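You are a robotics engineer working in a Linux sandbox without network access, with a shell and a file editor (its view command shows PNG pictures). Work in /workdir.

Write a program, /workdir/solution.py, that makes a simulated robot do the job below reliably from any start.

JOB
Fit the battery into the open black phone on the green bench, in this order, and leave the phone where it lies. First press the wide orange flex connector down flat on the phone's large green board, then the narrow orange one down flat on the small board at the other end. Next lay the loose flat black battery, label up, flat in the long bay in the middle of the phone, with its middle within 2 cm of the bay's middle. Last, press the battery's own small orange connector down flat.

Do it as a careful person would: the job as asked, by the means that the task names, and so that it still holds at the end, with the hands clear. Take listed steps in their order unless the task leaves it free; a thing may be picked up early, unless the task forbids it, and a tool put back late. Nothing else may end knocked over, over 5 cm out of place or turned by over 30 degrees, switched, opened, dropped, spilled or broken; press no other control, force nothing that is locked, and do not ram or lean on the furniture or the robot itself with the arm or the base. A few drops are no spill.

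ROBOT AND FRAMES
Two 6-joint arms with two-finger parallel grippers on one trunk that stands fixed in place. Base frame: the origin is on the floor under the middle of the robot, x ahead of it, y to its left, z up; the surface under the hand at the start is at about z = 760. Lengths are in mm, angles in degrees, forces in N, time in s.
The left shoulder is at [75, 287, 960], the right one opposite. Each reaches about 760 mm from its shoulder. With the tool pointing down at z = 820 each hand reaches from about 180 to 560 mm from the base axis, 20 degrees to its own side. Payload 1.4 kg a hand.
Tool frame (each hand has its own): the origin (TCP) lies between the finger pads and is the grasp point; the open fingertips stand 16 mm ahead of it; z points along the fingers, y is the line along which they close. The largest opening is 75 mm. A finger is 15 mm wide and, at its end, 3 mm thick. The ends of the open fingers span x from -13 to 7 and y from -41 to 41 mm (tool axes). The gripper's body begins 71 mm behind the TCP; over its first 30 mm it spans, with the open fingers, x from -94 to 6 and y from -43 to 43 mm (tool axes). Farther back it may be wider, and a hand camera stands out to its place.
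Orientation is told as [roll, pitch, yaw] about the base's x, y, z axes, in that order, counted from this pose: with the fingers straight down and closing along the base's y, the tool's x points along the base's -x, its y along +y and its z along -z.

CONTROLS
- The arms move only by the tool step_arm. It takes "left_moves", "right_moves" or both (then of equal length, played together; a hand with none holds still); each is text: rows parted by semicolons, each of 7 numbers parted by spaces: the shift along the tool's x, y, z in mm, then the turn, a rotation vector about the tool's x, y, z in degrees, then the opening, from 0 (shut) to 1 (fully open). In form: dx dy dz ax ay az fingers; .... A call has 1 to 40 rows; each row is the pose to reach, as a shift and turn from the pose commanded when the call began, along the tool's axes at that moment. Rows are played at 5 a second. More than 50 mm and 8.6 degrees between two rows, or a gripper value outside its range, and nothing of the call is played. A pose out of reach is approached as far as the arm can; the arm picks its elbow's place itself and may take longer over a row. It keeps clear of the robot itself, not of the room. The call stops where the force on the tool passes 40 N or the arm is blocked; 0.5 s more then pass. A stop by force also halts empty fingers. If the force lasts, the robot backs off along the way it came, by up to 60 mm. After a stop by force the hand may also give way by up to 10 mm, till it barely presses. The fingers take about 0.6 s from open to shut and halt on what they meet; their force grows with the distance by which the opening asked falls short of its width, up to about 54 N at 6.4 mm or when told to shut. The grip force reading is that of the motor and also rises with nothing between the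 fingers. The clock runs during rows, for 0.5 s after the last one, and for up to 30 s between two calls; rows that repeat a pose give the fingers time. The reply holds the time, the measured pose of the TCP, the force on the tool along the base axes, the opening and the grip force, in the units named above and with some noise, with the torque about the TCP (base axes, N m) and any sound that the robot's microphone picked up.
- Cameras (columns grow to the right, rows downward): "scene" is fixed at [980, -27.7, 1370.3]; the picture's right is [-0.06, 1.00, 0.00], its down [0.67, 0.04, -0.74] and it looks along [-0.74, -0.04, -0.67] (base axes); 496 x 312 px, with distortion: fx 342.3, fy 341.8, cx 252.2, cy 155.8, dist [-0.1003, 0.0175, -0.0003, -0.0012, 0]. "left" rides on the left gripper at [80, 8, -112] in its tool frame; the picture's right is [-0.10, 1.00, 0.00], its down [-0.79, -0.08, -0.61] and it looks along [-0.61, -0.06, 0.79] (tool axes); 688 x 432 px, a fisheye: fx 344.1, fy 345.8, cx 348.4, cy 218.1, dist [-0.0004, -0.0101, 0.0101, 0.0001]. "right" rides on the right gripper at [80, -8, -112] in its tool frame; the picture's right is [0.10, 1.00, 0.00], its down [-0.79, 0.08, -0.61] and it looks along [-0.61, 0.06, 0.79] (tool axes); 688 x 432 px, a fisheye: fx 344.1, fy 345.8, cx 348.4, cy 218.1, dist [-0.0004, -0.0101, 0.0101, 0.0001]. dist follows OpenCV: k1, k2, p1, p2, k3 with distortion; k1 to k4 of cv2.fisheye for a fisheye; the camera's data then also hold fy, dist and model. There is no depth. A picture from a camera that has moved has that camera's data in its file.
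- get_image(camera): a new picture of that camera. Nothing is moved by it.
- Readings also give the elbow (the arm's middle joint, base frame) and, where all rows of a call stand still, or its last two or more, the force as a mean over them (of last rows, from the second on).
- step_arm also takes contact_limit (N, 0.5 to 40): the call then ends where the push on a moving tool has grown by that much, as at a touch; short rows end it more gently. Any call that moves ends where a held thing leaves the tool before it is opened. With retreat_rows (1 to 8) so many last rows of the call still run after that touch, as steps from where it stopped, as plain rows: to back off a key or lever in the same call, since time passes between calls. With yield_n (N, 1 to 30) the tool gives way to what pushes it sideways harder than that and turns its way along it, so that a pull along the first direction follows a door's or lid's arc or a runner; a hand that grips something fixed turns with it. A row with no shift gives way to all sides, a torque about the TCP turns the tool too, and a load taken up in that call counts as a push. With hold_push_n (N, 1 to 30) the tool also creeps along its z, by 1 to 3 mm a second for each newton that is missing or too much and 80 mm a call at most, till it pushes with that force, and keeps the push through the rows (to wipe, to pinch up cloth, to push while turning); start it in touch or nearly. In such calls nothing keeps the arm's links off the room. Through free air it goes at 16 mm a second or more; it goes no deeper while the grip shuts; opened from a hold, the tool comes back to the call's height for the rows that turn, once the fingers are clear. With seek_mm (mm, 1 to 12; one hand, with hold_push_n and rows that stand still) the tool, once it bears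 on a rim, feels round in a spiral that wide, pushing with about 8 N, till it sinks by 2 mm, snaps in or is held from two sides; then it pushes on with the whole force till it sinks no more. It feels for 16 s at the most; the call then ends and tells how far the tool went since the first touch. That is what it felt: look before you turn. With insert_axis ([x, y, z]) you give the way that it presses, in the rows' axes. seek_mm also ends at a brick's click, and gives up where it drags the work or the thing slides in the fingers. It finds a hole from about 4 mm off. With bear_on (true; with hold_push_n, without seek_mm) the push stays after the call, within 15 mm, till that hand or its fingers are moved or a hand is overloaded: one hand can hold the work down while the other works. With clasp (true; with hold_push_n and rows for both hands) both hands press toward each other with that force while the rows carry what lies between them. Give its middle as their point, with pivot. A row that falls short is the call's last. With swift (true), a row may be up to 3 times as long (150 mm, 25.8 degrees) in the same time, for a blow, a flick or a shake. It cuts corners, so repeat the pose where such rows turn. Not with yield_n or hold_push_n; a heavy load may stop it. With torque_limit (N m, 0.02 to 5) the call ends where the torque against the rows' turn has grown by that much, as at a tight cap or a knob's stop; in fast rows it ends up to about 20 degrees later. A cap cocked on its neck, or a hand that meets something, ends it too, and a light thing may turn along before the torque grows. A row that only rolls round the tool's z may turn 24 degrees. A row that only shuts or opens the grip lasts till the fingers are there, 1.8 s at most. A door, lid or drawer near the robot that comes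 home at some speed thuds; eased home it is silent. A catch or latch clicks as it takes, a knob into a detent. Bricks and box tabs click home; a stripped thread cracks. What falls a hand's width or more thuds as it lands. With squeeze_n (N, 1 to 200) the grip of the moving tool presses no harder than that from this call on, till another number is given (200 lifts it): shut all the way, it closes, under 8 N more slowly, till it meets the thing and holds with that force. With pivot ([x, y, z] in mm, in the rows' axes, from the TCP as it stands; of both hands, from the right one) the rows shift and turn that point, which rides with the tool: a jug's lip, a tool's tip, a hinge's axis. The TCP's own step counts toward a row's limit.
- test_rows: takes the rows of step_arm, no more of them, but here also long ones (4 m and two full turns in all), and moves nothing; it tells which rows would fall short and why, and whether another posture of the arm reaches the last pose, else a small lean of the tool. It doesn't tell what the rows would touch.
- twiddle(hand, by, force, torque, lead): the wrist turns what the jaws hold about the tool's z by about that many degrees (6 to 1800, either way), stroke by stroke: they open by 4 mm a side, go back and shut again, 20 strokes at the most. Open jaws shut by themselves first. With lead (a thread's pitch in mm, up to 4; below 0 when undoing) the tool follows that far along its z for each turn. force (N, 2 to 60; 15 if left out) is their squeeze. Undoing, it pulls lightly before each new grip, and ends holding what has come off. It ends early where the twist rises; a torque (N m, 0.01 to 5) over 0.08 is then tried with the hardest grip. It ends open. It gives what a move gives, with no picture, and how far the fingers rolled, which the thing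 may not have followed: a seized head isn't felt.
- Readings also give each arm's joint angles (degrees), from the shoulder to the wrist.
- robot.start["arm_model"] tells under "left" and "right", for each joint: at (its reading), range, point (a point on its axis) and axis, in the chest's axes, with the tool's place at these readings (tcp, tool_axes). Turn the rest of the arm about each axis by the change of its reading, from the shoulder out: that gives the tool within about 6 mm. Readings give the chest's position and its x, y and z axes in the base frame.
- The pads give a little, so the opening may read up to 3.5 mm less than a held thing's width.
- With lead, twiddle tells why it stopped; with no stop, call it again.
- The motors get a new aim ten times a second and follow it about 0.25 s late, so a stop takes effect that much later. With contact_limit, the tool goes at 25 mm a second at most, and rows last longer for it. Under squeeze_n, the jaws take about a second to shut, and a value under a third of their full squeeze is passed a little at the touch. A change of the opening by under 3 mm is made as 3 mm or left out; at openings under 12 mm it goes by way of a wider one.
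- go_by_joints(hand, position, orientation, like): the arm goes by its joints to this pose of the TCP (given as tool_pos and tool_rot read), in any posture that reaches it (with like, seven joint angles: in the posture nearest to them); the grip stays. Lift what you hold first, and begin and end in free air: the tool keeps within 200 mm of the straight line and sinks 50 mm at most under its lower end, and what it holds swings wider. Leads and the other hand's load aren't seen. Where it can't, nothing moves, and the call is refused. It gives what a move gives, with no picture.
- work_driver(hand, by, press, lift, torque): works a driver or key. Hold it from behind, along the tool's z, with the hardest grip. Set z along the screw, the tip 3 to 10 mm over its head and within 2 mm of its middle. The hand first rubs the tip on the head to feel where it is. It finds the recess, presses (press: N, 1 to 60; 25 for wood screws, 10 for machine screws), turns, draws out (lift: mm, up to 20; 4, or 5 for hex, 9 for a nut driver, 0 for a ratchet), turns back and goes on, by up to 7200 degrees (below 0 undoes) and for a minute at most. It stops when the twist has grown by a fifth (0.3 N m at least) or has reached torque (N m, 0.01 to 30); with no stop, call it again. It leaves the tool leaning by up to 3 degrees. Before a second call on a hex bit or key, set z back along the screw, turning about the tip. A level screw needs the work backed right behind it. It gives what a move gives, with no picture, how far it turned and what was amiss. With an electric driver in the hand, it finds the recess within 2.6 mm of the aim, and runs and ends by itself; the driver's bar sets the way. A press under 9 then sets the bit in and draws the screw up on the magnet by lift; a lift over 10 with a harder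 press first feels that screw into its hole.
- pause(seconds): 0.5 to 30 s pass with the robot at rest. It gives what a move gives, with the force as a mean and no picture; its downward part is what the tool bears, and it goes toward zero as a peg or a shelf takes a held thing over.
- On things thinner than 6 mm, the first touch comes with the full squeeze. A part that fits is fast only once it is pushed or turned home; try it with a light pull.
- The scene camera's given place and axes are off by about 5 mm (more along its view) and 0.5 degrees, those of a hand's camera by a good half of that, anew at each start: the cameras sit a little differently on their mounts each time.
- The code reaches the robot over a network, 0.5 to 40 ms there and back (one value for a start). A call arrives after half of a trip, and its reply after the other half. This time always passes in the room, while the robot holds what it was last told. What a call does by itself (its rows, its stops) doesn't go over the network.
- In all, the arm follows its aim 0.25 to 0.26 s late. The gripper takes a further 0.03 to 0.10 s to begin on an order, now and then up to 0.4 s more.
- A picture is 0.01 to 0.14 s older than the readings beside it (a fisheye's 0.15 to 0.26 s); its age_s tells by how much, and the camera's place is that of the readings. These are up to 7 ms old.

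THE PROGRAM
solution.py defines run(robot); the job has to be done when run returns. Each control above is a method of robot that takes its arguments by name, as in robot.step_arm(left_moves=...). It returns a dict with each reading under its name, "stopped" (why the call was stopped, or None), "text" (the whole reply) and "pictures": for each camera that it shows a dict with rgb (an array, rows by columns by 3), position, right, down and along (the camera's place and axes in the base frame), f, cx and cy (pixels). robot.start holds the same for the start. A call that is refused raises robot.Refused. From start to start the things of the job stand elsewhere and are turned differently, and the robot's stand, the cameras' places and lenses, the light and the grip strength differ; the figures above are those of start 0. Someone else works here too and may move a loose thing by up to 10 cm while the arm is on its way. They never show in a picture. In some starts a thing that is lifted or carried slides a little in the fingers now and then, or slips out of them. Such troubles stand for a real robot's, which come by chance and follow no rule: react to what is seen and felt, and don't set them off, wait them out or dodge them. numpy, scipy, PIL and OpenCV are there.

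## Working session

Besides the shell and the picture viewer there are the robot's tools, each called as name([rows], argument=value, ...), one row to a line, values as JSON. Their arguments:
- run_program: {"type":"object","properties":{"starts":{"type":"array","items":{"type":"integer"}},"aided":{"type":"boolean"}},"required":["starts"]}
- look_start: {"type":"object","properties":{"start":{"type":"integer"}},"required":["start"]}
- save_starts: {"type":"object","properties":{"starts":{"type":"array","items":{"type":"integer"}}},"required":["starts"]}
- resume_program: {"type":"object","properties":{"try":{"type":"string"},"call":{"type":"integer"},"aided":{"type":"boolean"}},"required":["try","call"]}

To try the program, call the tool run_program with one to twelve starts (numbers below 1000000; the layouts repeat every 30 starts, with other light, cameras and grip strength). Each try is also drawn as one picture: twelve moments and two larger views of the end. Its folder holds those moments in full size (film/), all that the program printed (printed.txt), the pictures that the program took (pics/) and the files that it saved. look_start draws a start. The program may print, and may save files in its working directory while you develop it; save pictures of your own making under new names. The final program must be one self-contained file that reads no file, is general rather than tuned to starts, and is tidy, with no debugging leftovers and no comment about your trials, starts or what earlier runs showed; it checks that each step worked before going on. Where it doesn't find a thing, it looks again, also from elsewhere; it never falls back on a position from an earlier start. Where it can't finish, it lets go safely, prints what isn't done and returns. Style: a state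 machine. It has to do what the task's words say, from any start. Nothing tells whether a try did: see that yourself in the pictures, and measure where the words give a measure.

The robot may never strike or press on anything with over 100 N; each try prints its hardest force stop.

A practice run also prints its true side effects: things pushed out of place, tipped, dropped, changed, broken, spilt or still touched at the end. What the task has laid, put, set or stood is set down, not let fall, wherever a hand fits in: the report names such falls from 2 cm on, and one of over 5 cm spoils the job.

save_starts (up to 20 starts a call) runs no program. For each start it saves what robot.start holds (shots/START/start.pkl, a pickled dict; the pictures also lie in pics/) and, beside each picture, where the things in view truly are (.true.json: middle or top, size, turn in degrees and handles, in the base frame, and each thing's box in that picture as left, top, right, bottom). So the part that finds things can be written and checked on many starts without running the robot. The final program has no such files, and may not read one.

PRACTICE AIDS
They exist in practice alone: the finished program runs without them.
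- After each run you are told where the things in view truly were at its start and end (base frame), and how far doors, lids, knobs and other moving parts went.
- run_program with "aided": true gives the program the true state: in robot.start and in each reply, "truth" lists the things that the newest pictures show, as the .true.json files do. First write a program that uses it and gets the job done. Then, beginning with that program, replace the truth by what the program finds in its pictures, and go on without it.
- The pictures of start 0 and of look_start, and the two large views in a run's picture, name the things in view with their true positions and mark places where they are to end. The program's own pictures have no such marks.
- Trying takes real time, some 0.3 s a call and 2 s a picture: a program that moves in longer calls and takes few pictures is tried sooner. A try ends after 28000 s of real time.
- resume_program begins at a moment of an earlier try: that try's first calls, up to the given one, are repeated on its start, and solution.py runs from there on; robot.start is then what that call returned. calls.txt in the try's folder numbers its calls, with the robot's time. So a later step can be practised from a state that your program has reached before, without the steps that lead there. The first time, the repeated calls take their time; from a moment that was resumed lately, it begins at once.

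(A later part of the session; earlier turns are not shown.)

```bash
cd /workdir; ls; ls dev src runs | head -100; wc -l src/*.py; cat src/40_arm.py
```

```text
dev
pics
runs
shots
solution.py
src
start0
dev:
_off.py
a.png
b.png
ba.py
base.py
build.sh
cam.py
dist.sh
ed.py
fixg.py
fr.py
fr2.py
fr3.py
fr4.py
gauge.py
k1.py
k2.py
kin.py
lib.py
list.py
list2.py
log.py
mis.sh
mk.py
ortho.py
plot.py
r1.py
s1.py
scenes0.png
scenes1.png
scenes2.png
sfm.pkl
sfm.py
sfm2.pkl
steps.pkl
t1.py
t2.py
t3.py
tl.py
tr.sh
ts.sh
v1.py
v2.py
v3.py
v4.py
v5.py
v6.py
v7.py
v8.py
v9.py
x1.py
x2.py
x3.py
x4.py
x5.py
x6.py
x7.py
x8.py
y1.py
y2.py
y3.py
y4.py
y5.py
y6.py
y7.py
y8.py
y9.py
z1.py
z2.py
z3.py
z4.py
z5.py

runs:
003_start1
004_start5
005_start7
006_start14
006_start19
006_start8
007_start6
008_start6
009_start6
010_start7
011_start7
012_start7
013_start7
014_start7
015_start7
016_start14
016_start5
017_start14
017_start17
018_start17
019_start14
019_start17
019_start21
019_start3
020_start14
    9 src/00_head.py
   98 src/10_geom.py
  167 src/20_model.py
   98 src/30_vision.py
  167 src/40_arm.py
   60 src/50_eye.py
  371 src/60_job.py
  970 total
# ---------------------------------------------------------------- the arm

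JOINTS = [0, 1, 3, 4, 5, 6]
TIP = np.array([6.5, 0.0, 16.0])  # the corner of the fingers that leads when they lean
STIFFNESS = np.radians([80.0, 80.0, 80.0, 10.0, 10.0, 10.0]) * 1000  # N mm for each degree that a joint trails
FRICTION = np.array([0.36, 0.9, 0.52, 0.38, 0.33, 0.3])  # degrees that a joint trails in free air
SCATTER = np.array([0.1, 0.17, 0.18, 0.18, 0.1, 0.1])  # degrees by which a joint misses a small step


class Trouble(Exception):
    """A step could not be done as planned."""


def hand_at(x, y, z, lean, roll=0.0):
    """The tool's pose, in a thing's frame, with the fingers' leading corner at x, y, z, leaning toward +x."""
    return pose([x, y, z], euler(roll, -lean) @ FINGERS_DOWN) @ pose(-TIP)


def gap(tool, goal):
    """From one tool pose to another, along the base's axes: the fingertip's shift (mm) and the turn (degrees)."""
    turn = Rotation.from_matrix(goal[:3, :3] @ tool[:3, :3].T).as_rotvec(degrees=True)
    return np.r_[apply(goal, TIP) - apply(tool, TIP), turn]


def within(error, tolerance):
    """Whether a gap is near enough, for a tolerance of level mm, upright mm and degrees."""
    return norm(error / np.repeat(tolerance, [2, 1, 3])) < 1.5


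class Arm:
    """One arm: its kinematics, the pose it reads and the pose it was last told to take."""

    def __init__(self, robot, side):
        self.robot, self.side = robot, side
        model = robot.start["arm_model"][side]
        self.rest = np.array(model["at"])[JOINTS]
        self.limits = np.array(model["range"])[JOINTS]
        self.limits[2, 0] = 26.0  # the elbow stays bent
        self.axes = np.array(model["axis"])[JOINTS]
        self.pivots = np.array(model["point"])[JOINTS]
        self.chest = pose(robot.start["chest position"], np.transpose(robot.start["chest axes"]))
        self.rest_tool = pose(model["tcp"], Rotation.from_matrix(np.transpose(model["tool_axes"])).as_matrix())
        self.friction, self.sag = FRICTION, np.zeros(6)
        self.read(robot.start)
        self.grip = min(self.opening / 75, 1.0)
        self.command, self.in_step = self.tool, False

    def read(self, reply):
        self.reply = reply
        self.tool = pose(reply[self.side + "_tool_pos"], euler(*reply[self.side + "_tool_rot"]) @ FINGERS_DOWN)
        self.joints = np.array(reply[self.side + "_joint angles"])[JOINTS]
        self.opening = reply[self.side + "_grip_width"]

    def forward(self, joints):
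        """The tool's pose at these joint angles, and the fingertip's gap for one degree of each joint."""
        link, axes, pivots = self.chest, [], []
        for axis, pivot, angle in zip(self.axes, self.pivots, np.radians(joints - self.rest)):
            axes.append(link[:3, :3] @ axis)
            pivots.append(apply(link, pivot))
            turn = Rotation.from_rotvec(axis * angle).as_matrix()
            link = link @ pose(pivot - turn @ pivot, turn)
        tool = link @ self.rest_tool
        return tool, np.c_[np.radians(np.cross(axes, apply(tool, TIP) - pivots)), axes].T

    def inverse(self, goal, near=None):
        """The joint angles for this pose, or None where it is out of reach."""
        joints = np.clip(self.joints if near is None else near, *self.limits.T)
        scale = np.array([1, 1, 1, 4, 4, 4])
        for _ in range(40):
            tool, jacobian = self.forward(joints)
            error, jacobian = gap(tool, goal) * scale, jacobian * scale[:, None]
            if norm(error) < 0.01:
                return joints
            step = np.linalg.solve(jacobian.T @ jacobian + 0.003 * np.eye(6), jacobian.T @ error)
            joints = np.clip(joints + step / max(1.0, np.abs(step).max() / 12), *self.limits.T)
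        return None

    def play(self, poses, grip=None, **options):
        """Plays the poses as rows."""
        self.grip = self.grip if grip is None else grip
        for first in range(0, len(poses), 40):
            rows = []
            for goal in poses[first:first + 40]:
                step = untwist(inv(self.command) @ goal)
                rows.append(" ".join(f"{value:.3f}" for value in (*step[:3], *np.degrees(step[3:]), self.grip)))
            self.read(self.robot.step_arm(**{self.side + "_moves": "; ".join(rows)}, **options))
            self.command = goal
            if self.reply["stopped"]:
                self.command, self.in_step = self.tool, False
                raise Trouble(f"the arm was stopped: {self.reply['stopped']}")

    def play_joints(self, rows, **options):
        self.play([self.forward(joints + self.sag)[0] for joints in rows], **options)

    def synchronise(self):
        """In free air: makes the commanded pose a known one."""
        angles = Rotation.from_matrix(self.tool[:3, :3] @ FINGERS_DOWN).as_euler("xyz", degrees=True)
        goal = self.tool
        self.read(self.robot.go_by_joints(hand=self.side, position=goal[:3, 3].tolist(), orientation=angles.tolist(),
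                                          like=self.reply[self.side + "_joint angles"]))
        self.command, self.in_step = goal, True

    def bearing(self, x, y):
        """The heading from the shoulder to a place."""
        shoulder = apply(self.chest, self.pivots[0])
        return np.degrees(np.arctan2(y - shoulder[1], x - shoulder[0]))

    def reaches(self, goal, margin=12.0):
        outward = goal[:3, 3] - apply(self.chest, self.pivots[1])
        return self.inverse(pose(outward * margin / norm(outward)) @ goal) is not None

    def travel(self, *goals, pace=25.0, grip=None):
        """Moves the fingertip along straight lines through these poses, no joint faster than 20 degrees a second."""
        rows, start = [self.joints], self.tool @ pose(TIP)
        for goal in goals:
            if self.inverse(goal) is None:
                raise Trouble("a pose is out of reach")
            step = untwist(inv(start) @ goal @ pose(TIP))
            count = int(max(norm(step[:3]) / pace, np.degrees(norm(step[3:])) / min(pace / 4, 5))) + 1
            for index in range(count):
                joints = self.inverse(start @ twist(step * (index + 1) / count) @ pose(-TIP), rows[-1])
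                if joints is not None:
                    change = joints - rows[-1]
                    parts = max(np.abs(change).max() / 4, norm(self.forward(joints)[1][:3] @ change) / 35)
                    rows += list(np.linspace(rows[-1], joints, int(parts) + 2))[1:]
            start = goal @ pose(TIP)
        led = list(rows[1:] + np.clip(np.diff(rows, axis=0) / 0.15, -1, 1) * self.friction)
        self.play_joints(led + [led[-1], rows[-1]], grip=grip)

    def set_grip(self, grip, rows=4, **options):
        self.play([self.command] * rows, grip, **options)

    def settle(self, goal, tolerance):
        """Small steps against the joints' friction until the gap to the goal is within the tolerance
        (level mm, upright mm, degrees). Each step moves only the joints that are worth their scatter.
        Tells whether it took a step."""
        weights = 1 / np.repeat(tolerance, [2, 1, 3])
        for steps in range(2):
            error = gap(self.tool, goal) * weights
            jacobian = self.forward(self.joints)[1] * weights[:, None]
            options = []
            for chosen in np.array(list(product([False, True], repeat=6))[1:]):
                columns, change = jacobian[:, chosen], np.zeros(6)
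                change[chosen] = np.linalg.solve(columns.T @ columns + 0.02 * np.eye(chosen.sum()), columns.T @ error)
                options.append((norm(error - jacobian @ change) ** 2 + norm(columns * SCATTER[chosen]) ** 2, change))
            cost, change = min(options, key=lambda option: option[0])
            if norm(error) < 0.8 or cost > 0.9 * norm(error) ** 2:
                return steps > 0
            self.step(change)
        return True

    def step(self, change):
        """Turns the joints by a little, leading each by its friction, and learns that friction and the sag."""
        before, sign = self.joints, np.sign(change)
        count = int(norm(self.forward(before)[1][:3] @ change) / 4 + np.abs(change).max() / 3) + 2
        ramp = [before + sign * self.friction + change * (index + 1) / count for index in range(count)]
        self.play_joints(ramp + [ramp[-1], before + change])
        short = np.clip(before + change - self.joints, -0.4, 0.4)
        self.sag = np.clip(self.sag + 0.3 * short, -0.8, 0.8)
        self.friction = np.clip(self.friction + 0.15 * sign * short, 0.3 * FRICTION, 2.5 * FRICTION)

    def pushing(self, goal, force):
        """The joint angles to command so that the fingertip, resting at the goal, pushes with this force."""
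        jacobian = self.forward(self.joints)[1]
        joints = self.joints + np.linalg.solve(jacobian.T @ jacobian + 0.003 * np.eye(6),
                                               jacobian.T @ gap(self.tool, goal))
        return joints + np.degrees(jacobian[:3].T @ force) / STIFFNESS
```

```bash
cd /workdir; cat src/60_job.py
```

```text
# ---------------------------------------------------------------- the job

BENCH_HEIGHT = 760.0
SAFE_HEIGHT = 985.0
RIM = 9.5  # the height of the phone's rim
FLAT = 6.5  # degrees: a connector that stands up less is down
STEPS = ["press the wide flex connector", "press the narrow flex connector", "lay the battery in the bay",
         "press the battery connector"]


class Job:
    """The state machine: each state is a method that returns the next one."""
    VISITS = 7

    def __init__(self, robot):
        self.robot = robot
        self.arm = Arm(robot, "right")
        self.eye = Eye(self.arm)
        self.where = {PHONE: None, BATTERY: None}
        self.bench = None  # the phone's pose at first sight: the hot air station stands on its -y side
        self.held = None  # the battery's pose in the tool frame while it is held
        self.taken_at = None  # the tool's pose when it took the battery up
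        self.lost = None  # the thing that did not show at the last look
        self.picture = None
        self.done = 0  # how many of the steps are done
        self.tab_blocked = False
        self.state = self.make_room
        self.visits = Counter()

    def run(self):
        while self.state:
            self.visits[self.state] += 1
            if self.visits[self.state] > self.VISITS and self.state != self.recover:
                print(f"Giving up at {self.state.__name__}.")
                break
            try:
                self.state = self.state()
            except (Trouble, self.robot.Refused) as trouble:
                print(f"Trouble at {self.state.__name__}: {trouble}.")
                self.state = None if self.state == self.recover else self.recover
        try:
            self.withdraw()
        except (Trouble, self.robot.Refused) as trouble:
            print(f"Trouble while withdrawing: {trouble}.")
        print("Not done: " + "; ".join(STEPS[self.done:]) + "." if STEPS[self.done:] else "The battery is fitted.")

    def next_step(self):
        if self.bench is None or self.where[PHONE] is None or self.lost is PHONE:
            return self.find_phone
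        return [self.press_wide, self.press_narrow, self.find_battery, self.check_battery, None][self.done]

    # ------------------------------------------------------------ states

    def make_room(self):
        Arm(self.robot, "left").travel(pose([250, 300, 1000], FINGERS_DOWN))
        self.rise(SAFE_HEIGHT - self.arm.tool[2, 3], grip=1.0)
        self.arm.synchronise()
        return self.find_phone

    def find_phone(self):
        self.rise(SAFE_HEIGHT - self.arm.tool[2, 3], grip=1.0)
        scene = Picture(self.robot.get_image(camera="scene")["pictures"]["scene"])
        level = inv(scene.camera) @ pose([450, -50, BENCH_HEIGHT])
        spots = [(scene.camera @ guess)[:2, 3] for _, guess in search(scene, PHONE, level, 300, 3.0, 1)]
        for x, y in spots + [(420, -80), (420, -280), (400, 100), (260, -150)]:
            level = pose([x, y, BENCH_HEIGHT], euler(yaw=self.arm.bearing(x, y)))
            self.arm.travel(self.reachable(level, -90, 0, SAFE_HEIGHT - BENCH_HEIGHT - 16, 5))
            self.where[PHONE] = self.eye.find(self.eye.look(), PHONE, level, 170)
            if self.where[PHONE] is not None:
                self.lost = None
                return self.calibrate if self.bench is None else self.next_step()
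        raise Trouble("the phone does not show")

    def calibrate(self):
        phone = pose([*self.where[PHONE][:2, 3], BENCH_HEIGHT], euler(yaw=heading(self.where[PHONE])))
        for x, y in ((-100, -140), (-130, -110), (-60, -60)):
            self.arm.travel(self.reachable(phone, x, y, 75, 5))
            if self.eye.calibrate():
                self.where[PHONE] = phone
                self.visit(PHONE, self.reachable(phone, -30, 0, 80, 10))
                self.bench = self.where[PHONE]
                return self.next_step()
        raise Trouble("the fingers do not show")

    def press_wide(self):
        """The large board lies loose on its seat and would lift the connector again, so it is pressed home too."""
        self.press_on(PHONE, (54, 0, 9.4), 20, 26)
        if self.press_flat(WIDE, 7.5, 20, 11):
            self.done = 1
        return self.next_step()

    def press_narrow(self):
        if self.press_flat(NARROW, 7.5, 15, 11):
            self.done = 2
        return self.next_step()

    def find_battery(self):
        self.rise(self.bench[2, 3] + 70 - apply(self.arm.tool, TIP)[2], grip=1.0)
        views = [(90, 10, 95, 25), (-30, 0, 110, 10), (150, 25, 120, 25), (-40, -70, 130, 5), (30, 70, 150, 10)]
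        for x, y, z, lean in views:
            self.arm.travel(self.reachable(self.bench, x, y, z, lean))
            self.picture = self.eye.look()
            for model in (BATTERY, BATTERY_FACE):
                self.where[BATTERY] = self.eye.find(self.picture, model, self.bench @ pose([x + 60, y, 0]), 150)
                if self.where[BATTERY] is not None:
                    return self.check_battery if self.near_bay() else self.grasp_battery
        raise Trouble("the battery does not show")

    def grasp_battery(self):
        x, y = (inv(self.bench) @ self.where[BATTERY])[:2, 3]
        if x > 40 and y < -27:
            return self.drag_battery
        lean = self.lean_for(self.where[BATTERY], -4, 0, 20)
        self.visit(BATTERY, self.where[BATTERY] @ hand_at(-4, 0, 45, lean), grip=1.0)
        self.arm.travel(self.where[BATTERY] @ hand_at(-4, 0, 18, lean))
        self.approach(BATTERY, hand_at(-4, 0, 12, lean), (1.8, 3, 1.2))
        self.approach(BATTERY, hand_at(-4, 0, 1, lean), (1.8, 0.9, 1.2))
        self.arm.set_grip(0.0, 8, squeeze_n=30)
        if not self.gripping():
            raise Trouble("the fingers missed the battery")
        self.held, self.taken_at = inv(self.arm.tool) @ self.where[BATTERY], self.arm.tool
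        self.see_held(sure=False)
        self.rise(25, pace=10)
        return self.lay_battery

    def drag_battery(self):
        """Draws the battery away from the hot air station, where the open hand has no room."""
        place = (inv(self.bench) @ self.where[BATTERY])[:3, 3]
        target = apply(self.bench, [place[0], -12, place[2]])
        self.slide((0, 10), lambda: target - self.where[BATTERY][:3, 3], roll=-15)
        return self.grasp_battery

    def lay_battery(self):
        def goal(height):
            """The tool's pose with the battery over the bay and the fingertips at this height."""
            seated = IN_BAY @ inv(self.held)
            return self.where[PHONE] @ pose([0, 0, height - apply(seated, TIP)[2]]) @ seated

        self.see_held()
        self.arm.travel(goal(27), pace=15)
        self.see_both()
        for height, tolerance, looks in ((RIM + 7, (1.5, 2, 0.8), 3), (RIM + 3, (0.7, 1.1, 0.8), 9)):
            for _ in range(looks):
                if not self.arm.settle(goal(height), tolerance):
                    break
                self.see_both(True)
                if within(gap(self.arm.tool, goal(height)), tolerance):
                    break
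        self.let_go(clear=apply(inv(self.where[PHONE]) @ self.arm.tool, TIP)[2] > RIM + 1)
        return self.check_battery

    def put_back(self):
        """Sets the battery down where it was taken up."""
        self.arm.travel(pose([0, 0, 25]) @ self.taken_at, pose([0, 0, 2]) @ self.taken_at, pace=10)
        self.let_go()
        return self.next_step()

    def check_battery(self):
        self.done = 2
        self.arm.travel(self.reachable(self.where[PHONE], 10, 0, 60, 10), grip=1.0)
        self.see(BATTERY)
        self.see_phone_around_battery()
        lying = inv(self.where[PHONE]) @ self.where[BATTERY]
        shifts = apply(lying, BATTERY_FOOT) - apply(IN_BAY, BATTERY_FOOT)
        along, across = shifts[:, 0].mean(), np.abs(shifts[:, 1]).max()
        slack = 0.5 if self.tab_blocked else 1.0 if self.visits[self.nudge_battery] < 2 else 2.0
        if abs(along) < 2.0 * slack and across < 4.8 * min(slack, 1) and slope(lying) < 3.5:
            self.done = 3
            return self.fold_tab
        return self.nudge_battery if self.near_bay() else self.grasp_battery

    def nudge_battery(self):
        """Slides the battery, where it has caught on the bay's edge, by the end that is farther out."""
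        def missing(x):
            return apply(self.where[PHONE] @ IN_BAY, [x, 0, 5]) - apply(self.where[BATTERY], [x, 0, 5])

        x = max((-32, 25), key=lambda x: norm(missing(x)[:2]) - 0.05 * x)
        self.slide((x, 0), lambda: missing(x))
        self.tab_blocked = False
        return self.check_battery

    def fold_tab(self):
        """The connector stands up steeply. The end of the fingers follows its arc, or they would drag the phone."""
        lean = self.lean_for(self.where[BATTERY], *TAB.point(10, 0)[:2], 20)
        overlap = euler(pitch=-lean) @ [5.0, 0, 0]
        arc = [TAB.point(TAB.head[1], angle) - overlap for angle in np.linspace(70, lean, 6)]
        arc = [hand_at(*point, lean) for point in arc + [TAB.point(TAB.head[1] - 5.0, 0)]]
        self.visit(BATTERY, self.where[BATTERY] @ pose([0, 0, 20]) @ arc[0], grip=0.0)
        self.approach(BATTERY, pose([0, 0, 3]) @ arc[0], (0.8, 1.5, 1.5))
        self.arm.travel(*[self.where[BATTERY] @ place for place in arc], pace=3)
        self.visit(BATTERY, self.where[BATTERY] @ pose([0, 0, 25]) @ arc[-1])
        return self.press_tab

    def press_tab(self):
        self.tab_blocked = not self.press_flat(TAB, 9, 20, 8)
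        self.done = 3 if self.tab_blocked else 4
        return self.next_step()

    def recover(self):
        """Frees the hand. A battery that is still held is carried on, or put back to be taken anew."""
        carrying = self.held is not None and self.gripping()
        if carrying:
            self.rise(8, pace=10)
        elif self.arm.grip == 0 and self.arm.opening > 5:
            self.let_go()
        else:
            self.held = None
            self.rise(40, pace=10)
        if not self.arm.in_step:
            self.arm.synchronise()
        if carrying:
            return self.lay_battery if self.lost is None and self.visits[self.lay_battery] % 2 else self.put_back
        self.done = min(self.done, 2)
        return self.next_step()

    def withdraw(self):
        if self.held is not None:
            self.put_back()
        self.rise(80)

    # ------------------------------------------------------------ moving

    def rise(self, height, grip=None, pace=25.0):
        """Goes straight up, or up and toward the shoulder where the arm is too short for that."""
        inward = euler(yaw=self.arm.bearing(*self.arm.tool[:2, 3])) @ [-1, 0, 0]
        for back in range(0, 200, 10):
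            goal = pose(back * inward + [0, 0, max(height, 0)]) @ self.arm.tool
            if self.arm.reaches(goal, 2):
                break
        self.arm.travel(goal, grip=grip, pace=pace)

    def let_go(self, clear=True):
        """Unless they are clear of the phone's rim, the fingers open only a little, or they would wedge in it."""
        if clear:
            self.arm.set_grip(1.0)
        if self.arm.opening < 72:
            self.arm.set_grip(64.8 / 75, 5)
        self.held = None
        self.rise(35, pace=10)

    def lean_for(self, frame, x, y, least, heights=(0, 45), roll=0.0):
        """The least lean with which the hand reaches this point of a thing at these heights."""
        for lean in range(least, 49, 2):
            if all(self.arm.reaches(frame @ hand_at(x, y, z, lean, roll)) for z in heights):
                return lean
        raise Trouble("the place is out of reach")

    def reachable(self, frame, x, y, z, least):
        return frame @ hand_at(x, y, z, self.lean_for(frame, x, y, least, [z]))

    def visit(self, thing, goal, grip=None):
        self.arm.travel(goal, grip=grip)
        self.see(thing)

    def approach(self, thing, place, tolerance, looks=6):
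        """Steps and looks in turn until the hand is at this place on the thing."""
        for look in range(looks):
            stepped = self.arm.settle(self.where[thing] @ place, tolerance)
            self.see(thing, look > 0)
            if within(gap(self.arm.tool, self.where[thing] @ place), tolerance) or (look > 0 and not stepped):
                return

    def hover_over(self, thing, point, lean, roll=0.0):
        """Brings the shut fingers close above a point of a thing, and gives the pose in which they touch it."""
        x, y, z = point
        lean = self.lean_for(self.where[thing], x, y, lean, roll=roll)
        self.visit(thing, self.where[thing] @ hand_at(x, y, z + 30, lean, roll), grip=0.0)
        self.arm.travel(self.where[thing] @ hand_at(x, y, z + 14, lean, roll))
        self.approach(thing, hand_at(x, y, z + 10, lean, roll), (0.9, 2.5, 1.5))
        return self.where[thing] @ hand_at(x, y, z - 1, lean, roll)

    def press_on(self, thing, point, lean, force):
        goal = self.hover_over(thing, point, lean)
        self.push(goal, force)
        self.visit(thing, pose([0, 0, 30]) @ goal)

    def press_flat(self, flap, along, lean, force):
        """Presses a connector down, more firmly at each new attempt, and tells whether it then lies flat."""
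        self.press_on(flap.owner, flap.point(along, 0), lean, force + 3 * min(self.visits[self.state] - 1, 2))
        for shift in ([0, 0, 0], [0, 0, 12], [0, 12, 0]):
            if any(shift):
                self.visit(flap.owner, pose(shift) @ self.arm.tool)
            angle = flap.angle(self.picture, inv(self.eye.camera()) @ self.where[flap.owner])
            if angle is not None:
                return angle < FLAT
        return False

    def push(self, goal, force):
        """Presses straight down at the goal, step by step up to this force or until something snaps home."""
        self.arm.settle(goal, (1, 1.5, 1.5))
        for now in np.linspace(2, force, int(force / 3.5) + 1):
            self.arm.play_joints([self.arm.pushing(goal, [0, 0, -now])] * 3)
            if "snap" in str(self.arm.reply.get("heard")):
                break
        self.arm.play_joints([self.arm.pushing(goal, [0, 0, -now * share]) for share in (0.75, 0.5, 0.25, 0.1, 0)])

    def slide(self, spot, missing, roll=0.0):
        """Bears lightly on a spot of the battery with the shut fingers and draws it, looking after each step,
        by the shift that `missing` tells."""
        way = missing() * [1, 1, 0]
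        direction, length = way / norm(way), 0.0
        goal = self.hover_over(BATTERY, (*spot, 5), 15, roll)
        self.arm.settle(goal, (1, 1.5, 1.5))
        self.arm.play_joints([self.arm.pushing(goal, [0, 0, -force]) for force in (2, 3, 3)])
        start, left = self.arm.tool, norm(way)
        while left > 1.2 and length < norm(way) + 16:
            length += np.clip(left, 2, 7)
            middle = apply(inv(self.arm.tool), self.where[BATTERY][:3, 3])
            self.arm.play_joints([self.arm.pushing(pose(length * direction) @ goal, [0, 0, -3])] * 2)
            self.where[BATTERY][:3, 3] = apply(self.arm.tool, middle)
            self.see_all()
            left = missing() @ direction
        moved = pose(gap(start, self.arm.tool)[:3] * [1, 1, 0])
        self.arm.play_joints([self.arm.pushing(moved @ goal, [0, 0, -force]) for force in (3, 1.5, 0)])
        self.rise(30)
        self.see(BATTERY)

    # ------------------------------------------------------------ looking

    def gripping(self):
        return self.arm.grip == 0 and 56 < self.arm.opening < 68

    def on_phone(self):
        x, y = (inv(self.where[PHONE]) @ self.where[BATTERY])[:2, 3]
        return abs(x) < 110 and abs(y) < 60

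    def near_bay(self):
        x, y = (inv(self.where[PHONE] @ IN_BAY) @ self.where[BATTERY])[:2, 3]
        return abs(x) < 40 and abs(y) < 22

    def see(self, thing, sure=False):
        """Takes a picture and brings the pose of the thing up to date."""
        self.picture = self.eye.look()
        self.update(thing, sure)

    def update(self, thing, sure):
        model = BATTERY_FACE if thing is BATTERY and self.on_phone() else thing
        expected, name = self.where[thing], "phone" if thing is PHONE else "battery"
        found = self.eye.follow(self.picture, model, expected, sure)
        if found is None:
            found = self.eye.find(self.picture, model, expected, 110)
        self.lost = thing if found is None else None
        if found is None:
            raise Trouble(f"the {name} is not where it was")
        self.where[thing] = found
        if norm(found[:3, 3] - expected[:3, 3]) > 25:
            raise Trouble(f"the {name} has moved")

    def see_held(self, sure=True):
        if not self.gripping():
            raise Trouble("the battery has slipped out")
        self.where[BATTERY] = self.arm.tool @ self.held
        self.see(BATTERY, sure)
        self.held = inv(self.arm.tool) @ self.where[BATTERY]

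    def see_phone_around_battery(self, sure=False):
        self.picture.free &= ~self.picture.shadow(apply(inv(self.eye.camera()) @ self.where[BATTERY], BATTERY_BODY), 2)
        self.update(PHONE, sure)

    def see_both(self, sure=False):
        self.see_held()
        self.see_phone_around_battery(sure)

    def see_all(self):
        self.see(BATTERY)
        if self.on_phone():
            self.see_phone_around_battery()


def run(robot):
    Job(robot).run()
```

```bash
cd /workdir; cat src/00_head.py src/10_geom.py src/20_model.py
```

```text
"""Fits the battery into the open phone."""
from collections import Counter
from itertools import product

import cv2
import numpy as np
from numpy.linalg import inv, norm
from scipy.spatial.transform import Rotation

# ---------------------------------------------------------------- geometry
# A pose is a 4 x 4 matrix in mm. The frame of the phone, and that of the battery, has its origin under the
# middle of the thing, x along it (toward the large board, or toward the battery's connector) and z up.

FINGERS_DOWN = np.diag([-1.0, 1.0, -1.0])


def pose(position=(0, 0, 0), rotation=np.eye(3)):
    matrix = np.eye(4)
    matrix[:3, :3], matrix[:3, 3] = rotation, position
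    return matrix


def euler(roll=0.0, pitch=0.0, yaw=0.0):
    return Rotation.from_euler("xyz", [roll, pitch, yaw], degrees=True).as_matrix()


def twist(vector):
    """The pose for a shift (mm) followed by a rotation vector (radians)."""
    return pose(vector[:3], Rotation.from_rotvec(vector[3:]).as_matrix())


def untwist(matrix):
    return np.r_[matrix[:3, 3], Rotation.from_matrix(matrix[:3, :3]).as_rotvec()]


def apply(matrix, points):
    return np.asarray(points, float) @ matrix[:3, :3].T + matrix[:3, 3]


def heading(matrix):
    return np.degrees(np.arctan2(matrix[1, 0], matrix[0, 0]))


def slope(matrix):
    return np.degrees(np.arccos(np.clip(matrix[2, 2], -1, 1)))


def box(x0, x1, y0, y1):
    return [(x0, y0), (x1, y0), (x1, y1), (x0, y1)]


def disc(x, y, radius, start=0, stop=360, count=12):
    angles = np.radians(np.linspace(start, stop, count, endpoint=stop - start < 360))
    return list(zip(x + radius * np.cos(angles), y + radius * np.sin(angles)))


def rounded(half_x, half_y, radius):
    corners = [(1, 1, 0), (-1, 1, 90), (-1, -1, 180), (1, -1, 270)]
    return [point for sx, sy, angle in corners
            for point in disc(sx * (half_x - radius), sy * (half_y - radius), radius, angle, angle + 90, 5)]


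class Picture:
    """One picture with its lens; `camera` is the camera's pose in the base frame as the robot reads it."""

    def __init__(self, data):
        self.rgb = cv2.GaussianBlur(np.float32(data["rgb"]), (0, 0), 0.6)
        self.focal = np.array([data["f"], data.get("fy", data["f"])])
        self.centre = np.array([data["cx"], data["cy"]])
        self.dist = np.r_[data.get("dist", ()), np.zeros(5)][:5]
        self.fisheye = data.get("model") == "fisheye"
        axes = np.transpose([data["right"], data["down"], data["along"]])
        self.camera = pose(data["position"], Rotation.from_matrix(axes).as_matrix())
        self.free = np.zeros(self.rgb.shape[:2], np.uint8)
        self.free[2:-2, 2:-2] = 255

    def project(self, points):
        """Pixels of points given in the camera's frame."""
        x, y, z = np.moveaxis(points, -1, 0)
        k = self.dist
        if self.fisheye:
            radius = np.hypot(x, y) + 1e-9
            angle = np.minimum(np.arctan2(radius, z), 1.5)
            square = angle * angle
            scale = angle * (1 + square * (k[0] + square * (k[1] + square * (k[2] + square * k[3])))) / radius
            x, y = x * scale, y * scale
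        else:
            x, y = x / np.maximum(z, 1.0), y / np.maximum(z, 1.0)
            square = np.minimum(x * x + y * y, 1.5)
            scale = 1 + square * (k[0] + square * (k[1] + square * k[4]))
            x, y = (x * scale + 2 * k[2] * x * y + k[3] * (square + 2 * x * x),
                    y * scale + 2 * k[3] * x * y + k[2] * (square + 2 * y * y))
        return np.stack([x, y], -1) * self.focal + self.centre

    def sample(self, pixels, image=None):
        """Colours at a two-dimensional array of pixels."""
        image = self.rgb if image is None else image
        return cv2.remap(image, np.float32(pixels), None, cv2.INTER_LINEAR)

    def shadow(self, points, margin):
        """A mask of the pixels behind the convex body with these corners (camera frame)."""
        points = np.asarray(points, float)
        share = np.linspace(0, 1, 6)[:, None, None, None]
        dense = (points[:, None] * share + points[None] * (1 - share)).reshape(-1, 3)
        mask = np.zeros_like(self.free)
        cv2.fillConvexPoly(mask, cv2.convexHull(np.int32(np.round(self.project(dense)))), 255)
        return cv2.dilate(mask, np.ones((2 * margin + 1, 2 * margin + 1), np.uint8))
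# ---------------------------------------------------------------- what the things look like
# A drawing lists its parts from the bottom up: colour, height of the outline, corners. A pair of heights
# stands for a block (foot, top). A part without a height is painted, but its outline is not relied on.

BLACK, METAL, BOARD, WHITE = (42, 42, 42), (160, 160, 155), (40, 70, 55), (190, 190, 185)
ORANGE, COPPER, AMBER, LILAC = (180, 95, 22), (195, 125, 80), (180, 130, 55), (140, 100, 160)
BRASS, PRINT, BENCH = (150, 135, 90), (105, 105, 102), (135, 160, 110)


def on_board(*limits):
    """A rectangle on the large board, which sits a little askew."""
    return (np.array(box(*limits)) - [56, 0]) @ euler(yaw=2.2)[:2, :2] + [56, 0]


PHONE_DRAWING = [
    (AMBER, None, box(-86, 92, -50, 50)),
    (BLACK, (2.7, 9.5), rounded(82.0, 37.8, 9.3)),
    (BOARD, None, box(-79, -63, -20, 32)),
    (BOARD, None, box(32.4, 78, -34, 34)),
    (METAL, 6.9, box(-61.4, 32.4, -34.5, 34.7)),
    (BLACK, 4.9, [(-54.1, 30.1), (24.3, 30.1), (24.3, 17.1), (-10.1, 17.1), (-11.6, 20.1), (-20.2, 20.1),
                  (-21.5, 18.1), (-54.1, 18.1)]),
    (BLACK, 4.8, [(-56.0, -20.1), (-30.8, -20.1), (-24.8, -13.0), (-20.7, -13.0), (-20.7, -21.0),
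                  (-10.7, -21.0), (-10.7, -13.0), (24.5, -13.0), (24.5, -30.1), (-56.0, -30.1)]),
    (LILAC, 4.8, box(-18.7, -12.6, -19.1, 18.1)),
    (ORANGE, 5.2, box(-61, -45.9, -15.9, -4.1)),
    (ORANGE, 4.7, [(-18.5, 15.0), (33, 15.0), (33, -17.1), (7.5, -17.1), (-1.5, -6.9), (-18.5, -6.9)]),
    (METAL, 5.1, box(4.8, 15.9, -6.5, 4.6)),
    (PRINT, None, box(7, 14, -4.5, 2.3)),
    (ORANGE, None, box(-66, -58, -16.1, -3.9)),
    (ORANGE, None, box(28, 39, -17.3, 15.1)),
    (WHITE, (6.4, 8.1), box(-77.7, -71.8, -2.3, 3.9)),
    (WHITE, 7.8, disc(-72.3, -27.4, 6.1)),
    (BLACK, 7.8, disc(-72.3, -27.4, 4.9)),
    (BRASS, 6.5, disc(-76.3, 28.9, 2.0, count=6)),
    (BRASS, 6.6, disc(-66.2, 28.8, 2.0, count=6)),
    (BRASS, 6.5, disc(-76.3, -17.1, 2.0, count=6)),
    (METAL, (7.9, 8.5), on_board(44.6, 61.3, -25.6, 12.8)),
    (COPPER, None, on_board(46.5, 61.4, -18.5, 12.9)),
    (METAL, (7.7, 8.1), on_board(44.6, 51.6, 16.3, 29.7)),
    (METAL, (7.7, 8.3), on_board(64.6, 76.1, 9.3, 17.8)),
    (METAL, (7.8, 8.5), on_board(62.9, 69.9, -2.8, 6.0)),
    (METAL, (7.9, 8.4), on_board(64.6, 76.3, -26.7, -12.1)),
    (COPPER, (7.9, 8.8), on_board(53.3, 62.0, 14.6, 20.5)),
    (COPPER, (8.0, 8.6), on_board(63.6, 76.6, -10.3, -4.9)),
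]

BATTERY_DRAWING = [
    (BENCH, None, box(-50, 50, -39, 39)),
    (BLACK, (0.0, 5.0), box(-42.5, 42.5, -31.5, 31.5)),
    (WHITE, 5.0, box(-37.9, -13.6, 13.8, 26.7)),
    (PRINT, None, box(-35.5, -16, 15.1, 25.4)),
    (PRINT, 5.0, box(9.8, 36.2, -2.5, 5.1)),
    (PRINT, 5.0, box(-15.4, 8.1, -0.7, 5.2)),
    (PRINT, 5.0, box(2.5, 36.3, -24.3, -19.2)),
    (AMBER, 5.0, box(39.1, 45, -28.1, 28.2)),
    (BENCH, None, box(42.5, 50, -39, 39)),
]


class Model:
    """A drawing, as a top view for the coarse search and as points on its outlines for the fine fit."""
    STEP = 0.25

    def __init__(self, drawing, height, wells=()):
        self.height, self.wells = height, wells
        self.low, high = np.min(drawing[0][2], 0), np.max(drawing[0][2], 0)
        self.radius = np.max(np.abs([self.low, high]), 0)
        owner = np.zeros(np.int32((high - self.low) / self.STEP)[::-1] + 1, np.uint8)
        for index, (_, _, corners) in enumerate(drawing):
            cv2.fillPoly(owner, [np.int32(np.round((corners - self.low) / self.STEP))], index)
        colours = np.float32([part[0] for part in drawing])
        self.top_view = colours[owner]

        def owner_at(point):
            column, row = np.int32(np.round((point - self.low) / self.STEP))
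            return owner[min(max(row, 0), len(owner) - 1), min(max(column, 0), owner.shape[1] - 1)]

        rows = []
        for index, (_, heights, corners) in enumerate(drawing):
            if heights is None:
                continue
            corners = np.array(corners, float)
            side = np.sign(cv2.contourArea(np.float32(corners), True))
            for first, second in zip(corners, np.roll(corners, -1, 0)):
                length = norm(second - first)
                outward = side * np.array([second[1] - first[1], first[0] - second[0]]) / length
                count = max(1, int(length / 2.2))
                for share in (np.arange(count) + 0.5) / count:
                    point = first + share * (second - first)
                    beyond = owner_at(point + 0.6 * outward)
                    contrast = colours[beyond] - colours[index]
                    if owner_at(point - 0.5 * outward) == index and beyond < index and norm(contrast) > 50:
                        rows.append(np.r_[point, outward, np.broadcast_to(heights, 2), contrast / norm(contrast)])
        self.points, self.outward, self.heights, self.contrast = np.split(np.array(rows), [2, 4, 6], 1)

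    def outline(self, seen):
        """The points of the outlines, and their directions, for a thing at the pose `seen` in the camera."""
        eye = inv(seen)[:3, 3]
        facing = np.sum((eye[:2] - self.points) * self.outward, 1) > 0
        points = np.c_[self.points, np.where(facing, self.heights[:, 0], self.heights[:, 1])]
        outward = np.c_[self.outward, np.zeros(len(points))]
        shown = np.ones(len(points), bool)
        for low, high, brim in self.wells:
            crossing = points + (eye - points) * (brim - points[:, 2:]) / (eye[2] - points[:, 2:])
            sunk = np.all((self.points > low) & (self.points < high), 1) & (points[:, 2] < brim)
            shown &= ~sunk | np.all((crossing[:, :2] > low) & (crossing[:, :2] < high), 1)
        return points[shown], np.cross([0, 0, 1], outward[shown]), outward[shown], self.contrast[shown]


class Fingers:
    """The outline of the two fingertips as the hand's camera sees it, in the tool frame."""
    EDGE = np.array([(-30.3, 0.65, -9.0), (-6.5, -0.4, 16.0), (6.5, -0.4, 16.0), (6.5, 1.9, 16.0),
                     (7.7, 6.2, -12.0), (8.2, 11.6, -26.0)])

    def __init__(self, opening):
        rows = []
        for side in (-1, 1):
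            corners = (self.EDGE + [0, opening / 2 + 0.85, 0]) * [1, side, 1]
            outwards = [(0, -side, 0), (0, -side, 0), (0, 0, 1), (0, side, 0), (0, side, 0)]
            for first, second, outward, count in zip(corners, corners[1:], outwards, (14, 8, 3, 12, 8)):
                way = second - first
                rows += [np.r_[first + way * (index + 0.5) / count, way / norm(way), outward] for index in range(count)]
        self.rows = np.array(rows)

    def outline(self, seen):
        return (*np.split(self.rows, 3, 1), np.tile(np.array(BENCH) / norm(BENCH), (len(self.rows), 1)))


PHONE = Model(PHONE_DRAWING, 6.0, wells=[((-79.3, -35.5), (79.3, 35.5), 9.5), ((-58.5, -33.5), (30.5, 33.5), 7.0)])
BATTERY = Model(BATTERY_DRAWING, 5.0)
BATTERY_FACE = Model([(BLACK, None, BATTERY_DRAWING[1][2])] + BATTERY_DRAWING[2:], 5.0)

BATTERY_BODY = [(x, y, z) for x in (-43, 44) for y in (-32, 32) for z in (0, 5)]
BATTERY_FOOT = [(x, y, 0) for x, y in BATTERY_DRAWING[1][2]]
IN_BAY = pose([-13.7, 0, 5])


class Flap:
    """A hinged connector on its owner: its hinge's frame, where its pale head lies along it, its half width."""

    def __init__(self, owner, hinge, head, half_width):
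        self.owner, self.hinge, self.head, self.half_width = owner, hinge, head, half_width

    def point(self, along, angle, across=0.0):
        """Points on its upper face, in its owner's frame, when it stands up by this angle."""
        along, across = np.broadcast_arrays(along, across)
        face = self.hinge @ pose(rotation=euler(pitch=-angle))
        return apply(face, np.stack([along, across, np.full(along.shape, 1.2)], -1))

    def angle(self, picture, seen):
        """The angle by which it stands up, or None where its head does not show."""
        across = np.linspace(-1, 1, 9)[None] * (self.half_width - 1.5)
        along = np.add.outer(self.head, [-1.0, 1.0]).reshape(4, 1)
        angles, scores = np.arange(-14.0, 32.0), []
        for angle in angles:
            pixels = picture.project(apply(seen, self.point(along, angle, across)))
            foil, head_start, head_end, beyond = np.sqrt(picture.sample(pixels).mean(1))
            hidden = picture.sample(pixels, picture.free).min() < 250
            paler = (head_start[2] - head_start[0] - foil[2] + foil[0]) * (foil[0] > 1.15 * foil[2])
            scores.append(0.0 if hidden else paler + 0.3 * min(norm(head_end - beyond), 2 * max(paler, 0.0)))
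        return angles[np.argmax(scores)] if max(scores) > 0.7 else None


WIDE = Flap(PHONE, pose([30.7, -1.2, 7.0]), (6.7, 11.2), 13.8)
NARROW = Flap(PHONE, pose([-59.7, -10.0, 7.0], euler(yaw=180)), (5.4, 10.1), 5.9)
TAB = Flap(BATTERY, pose([43.0, -22.6, 2.3]), (8.9, 13.3), 4.0)
```

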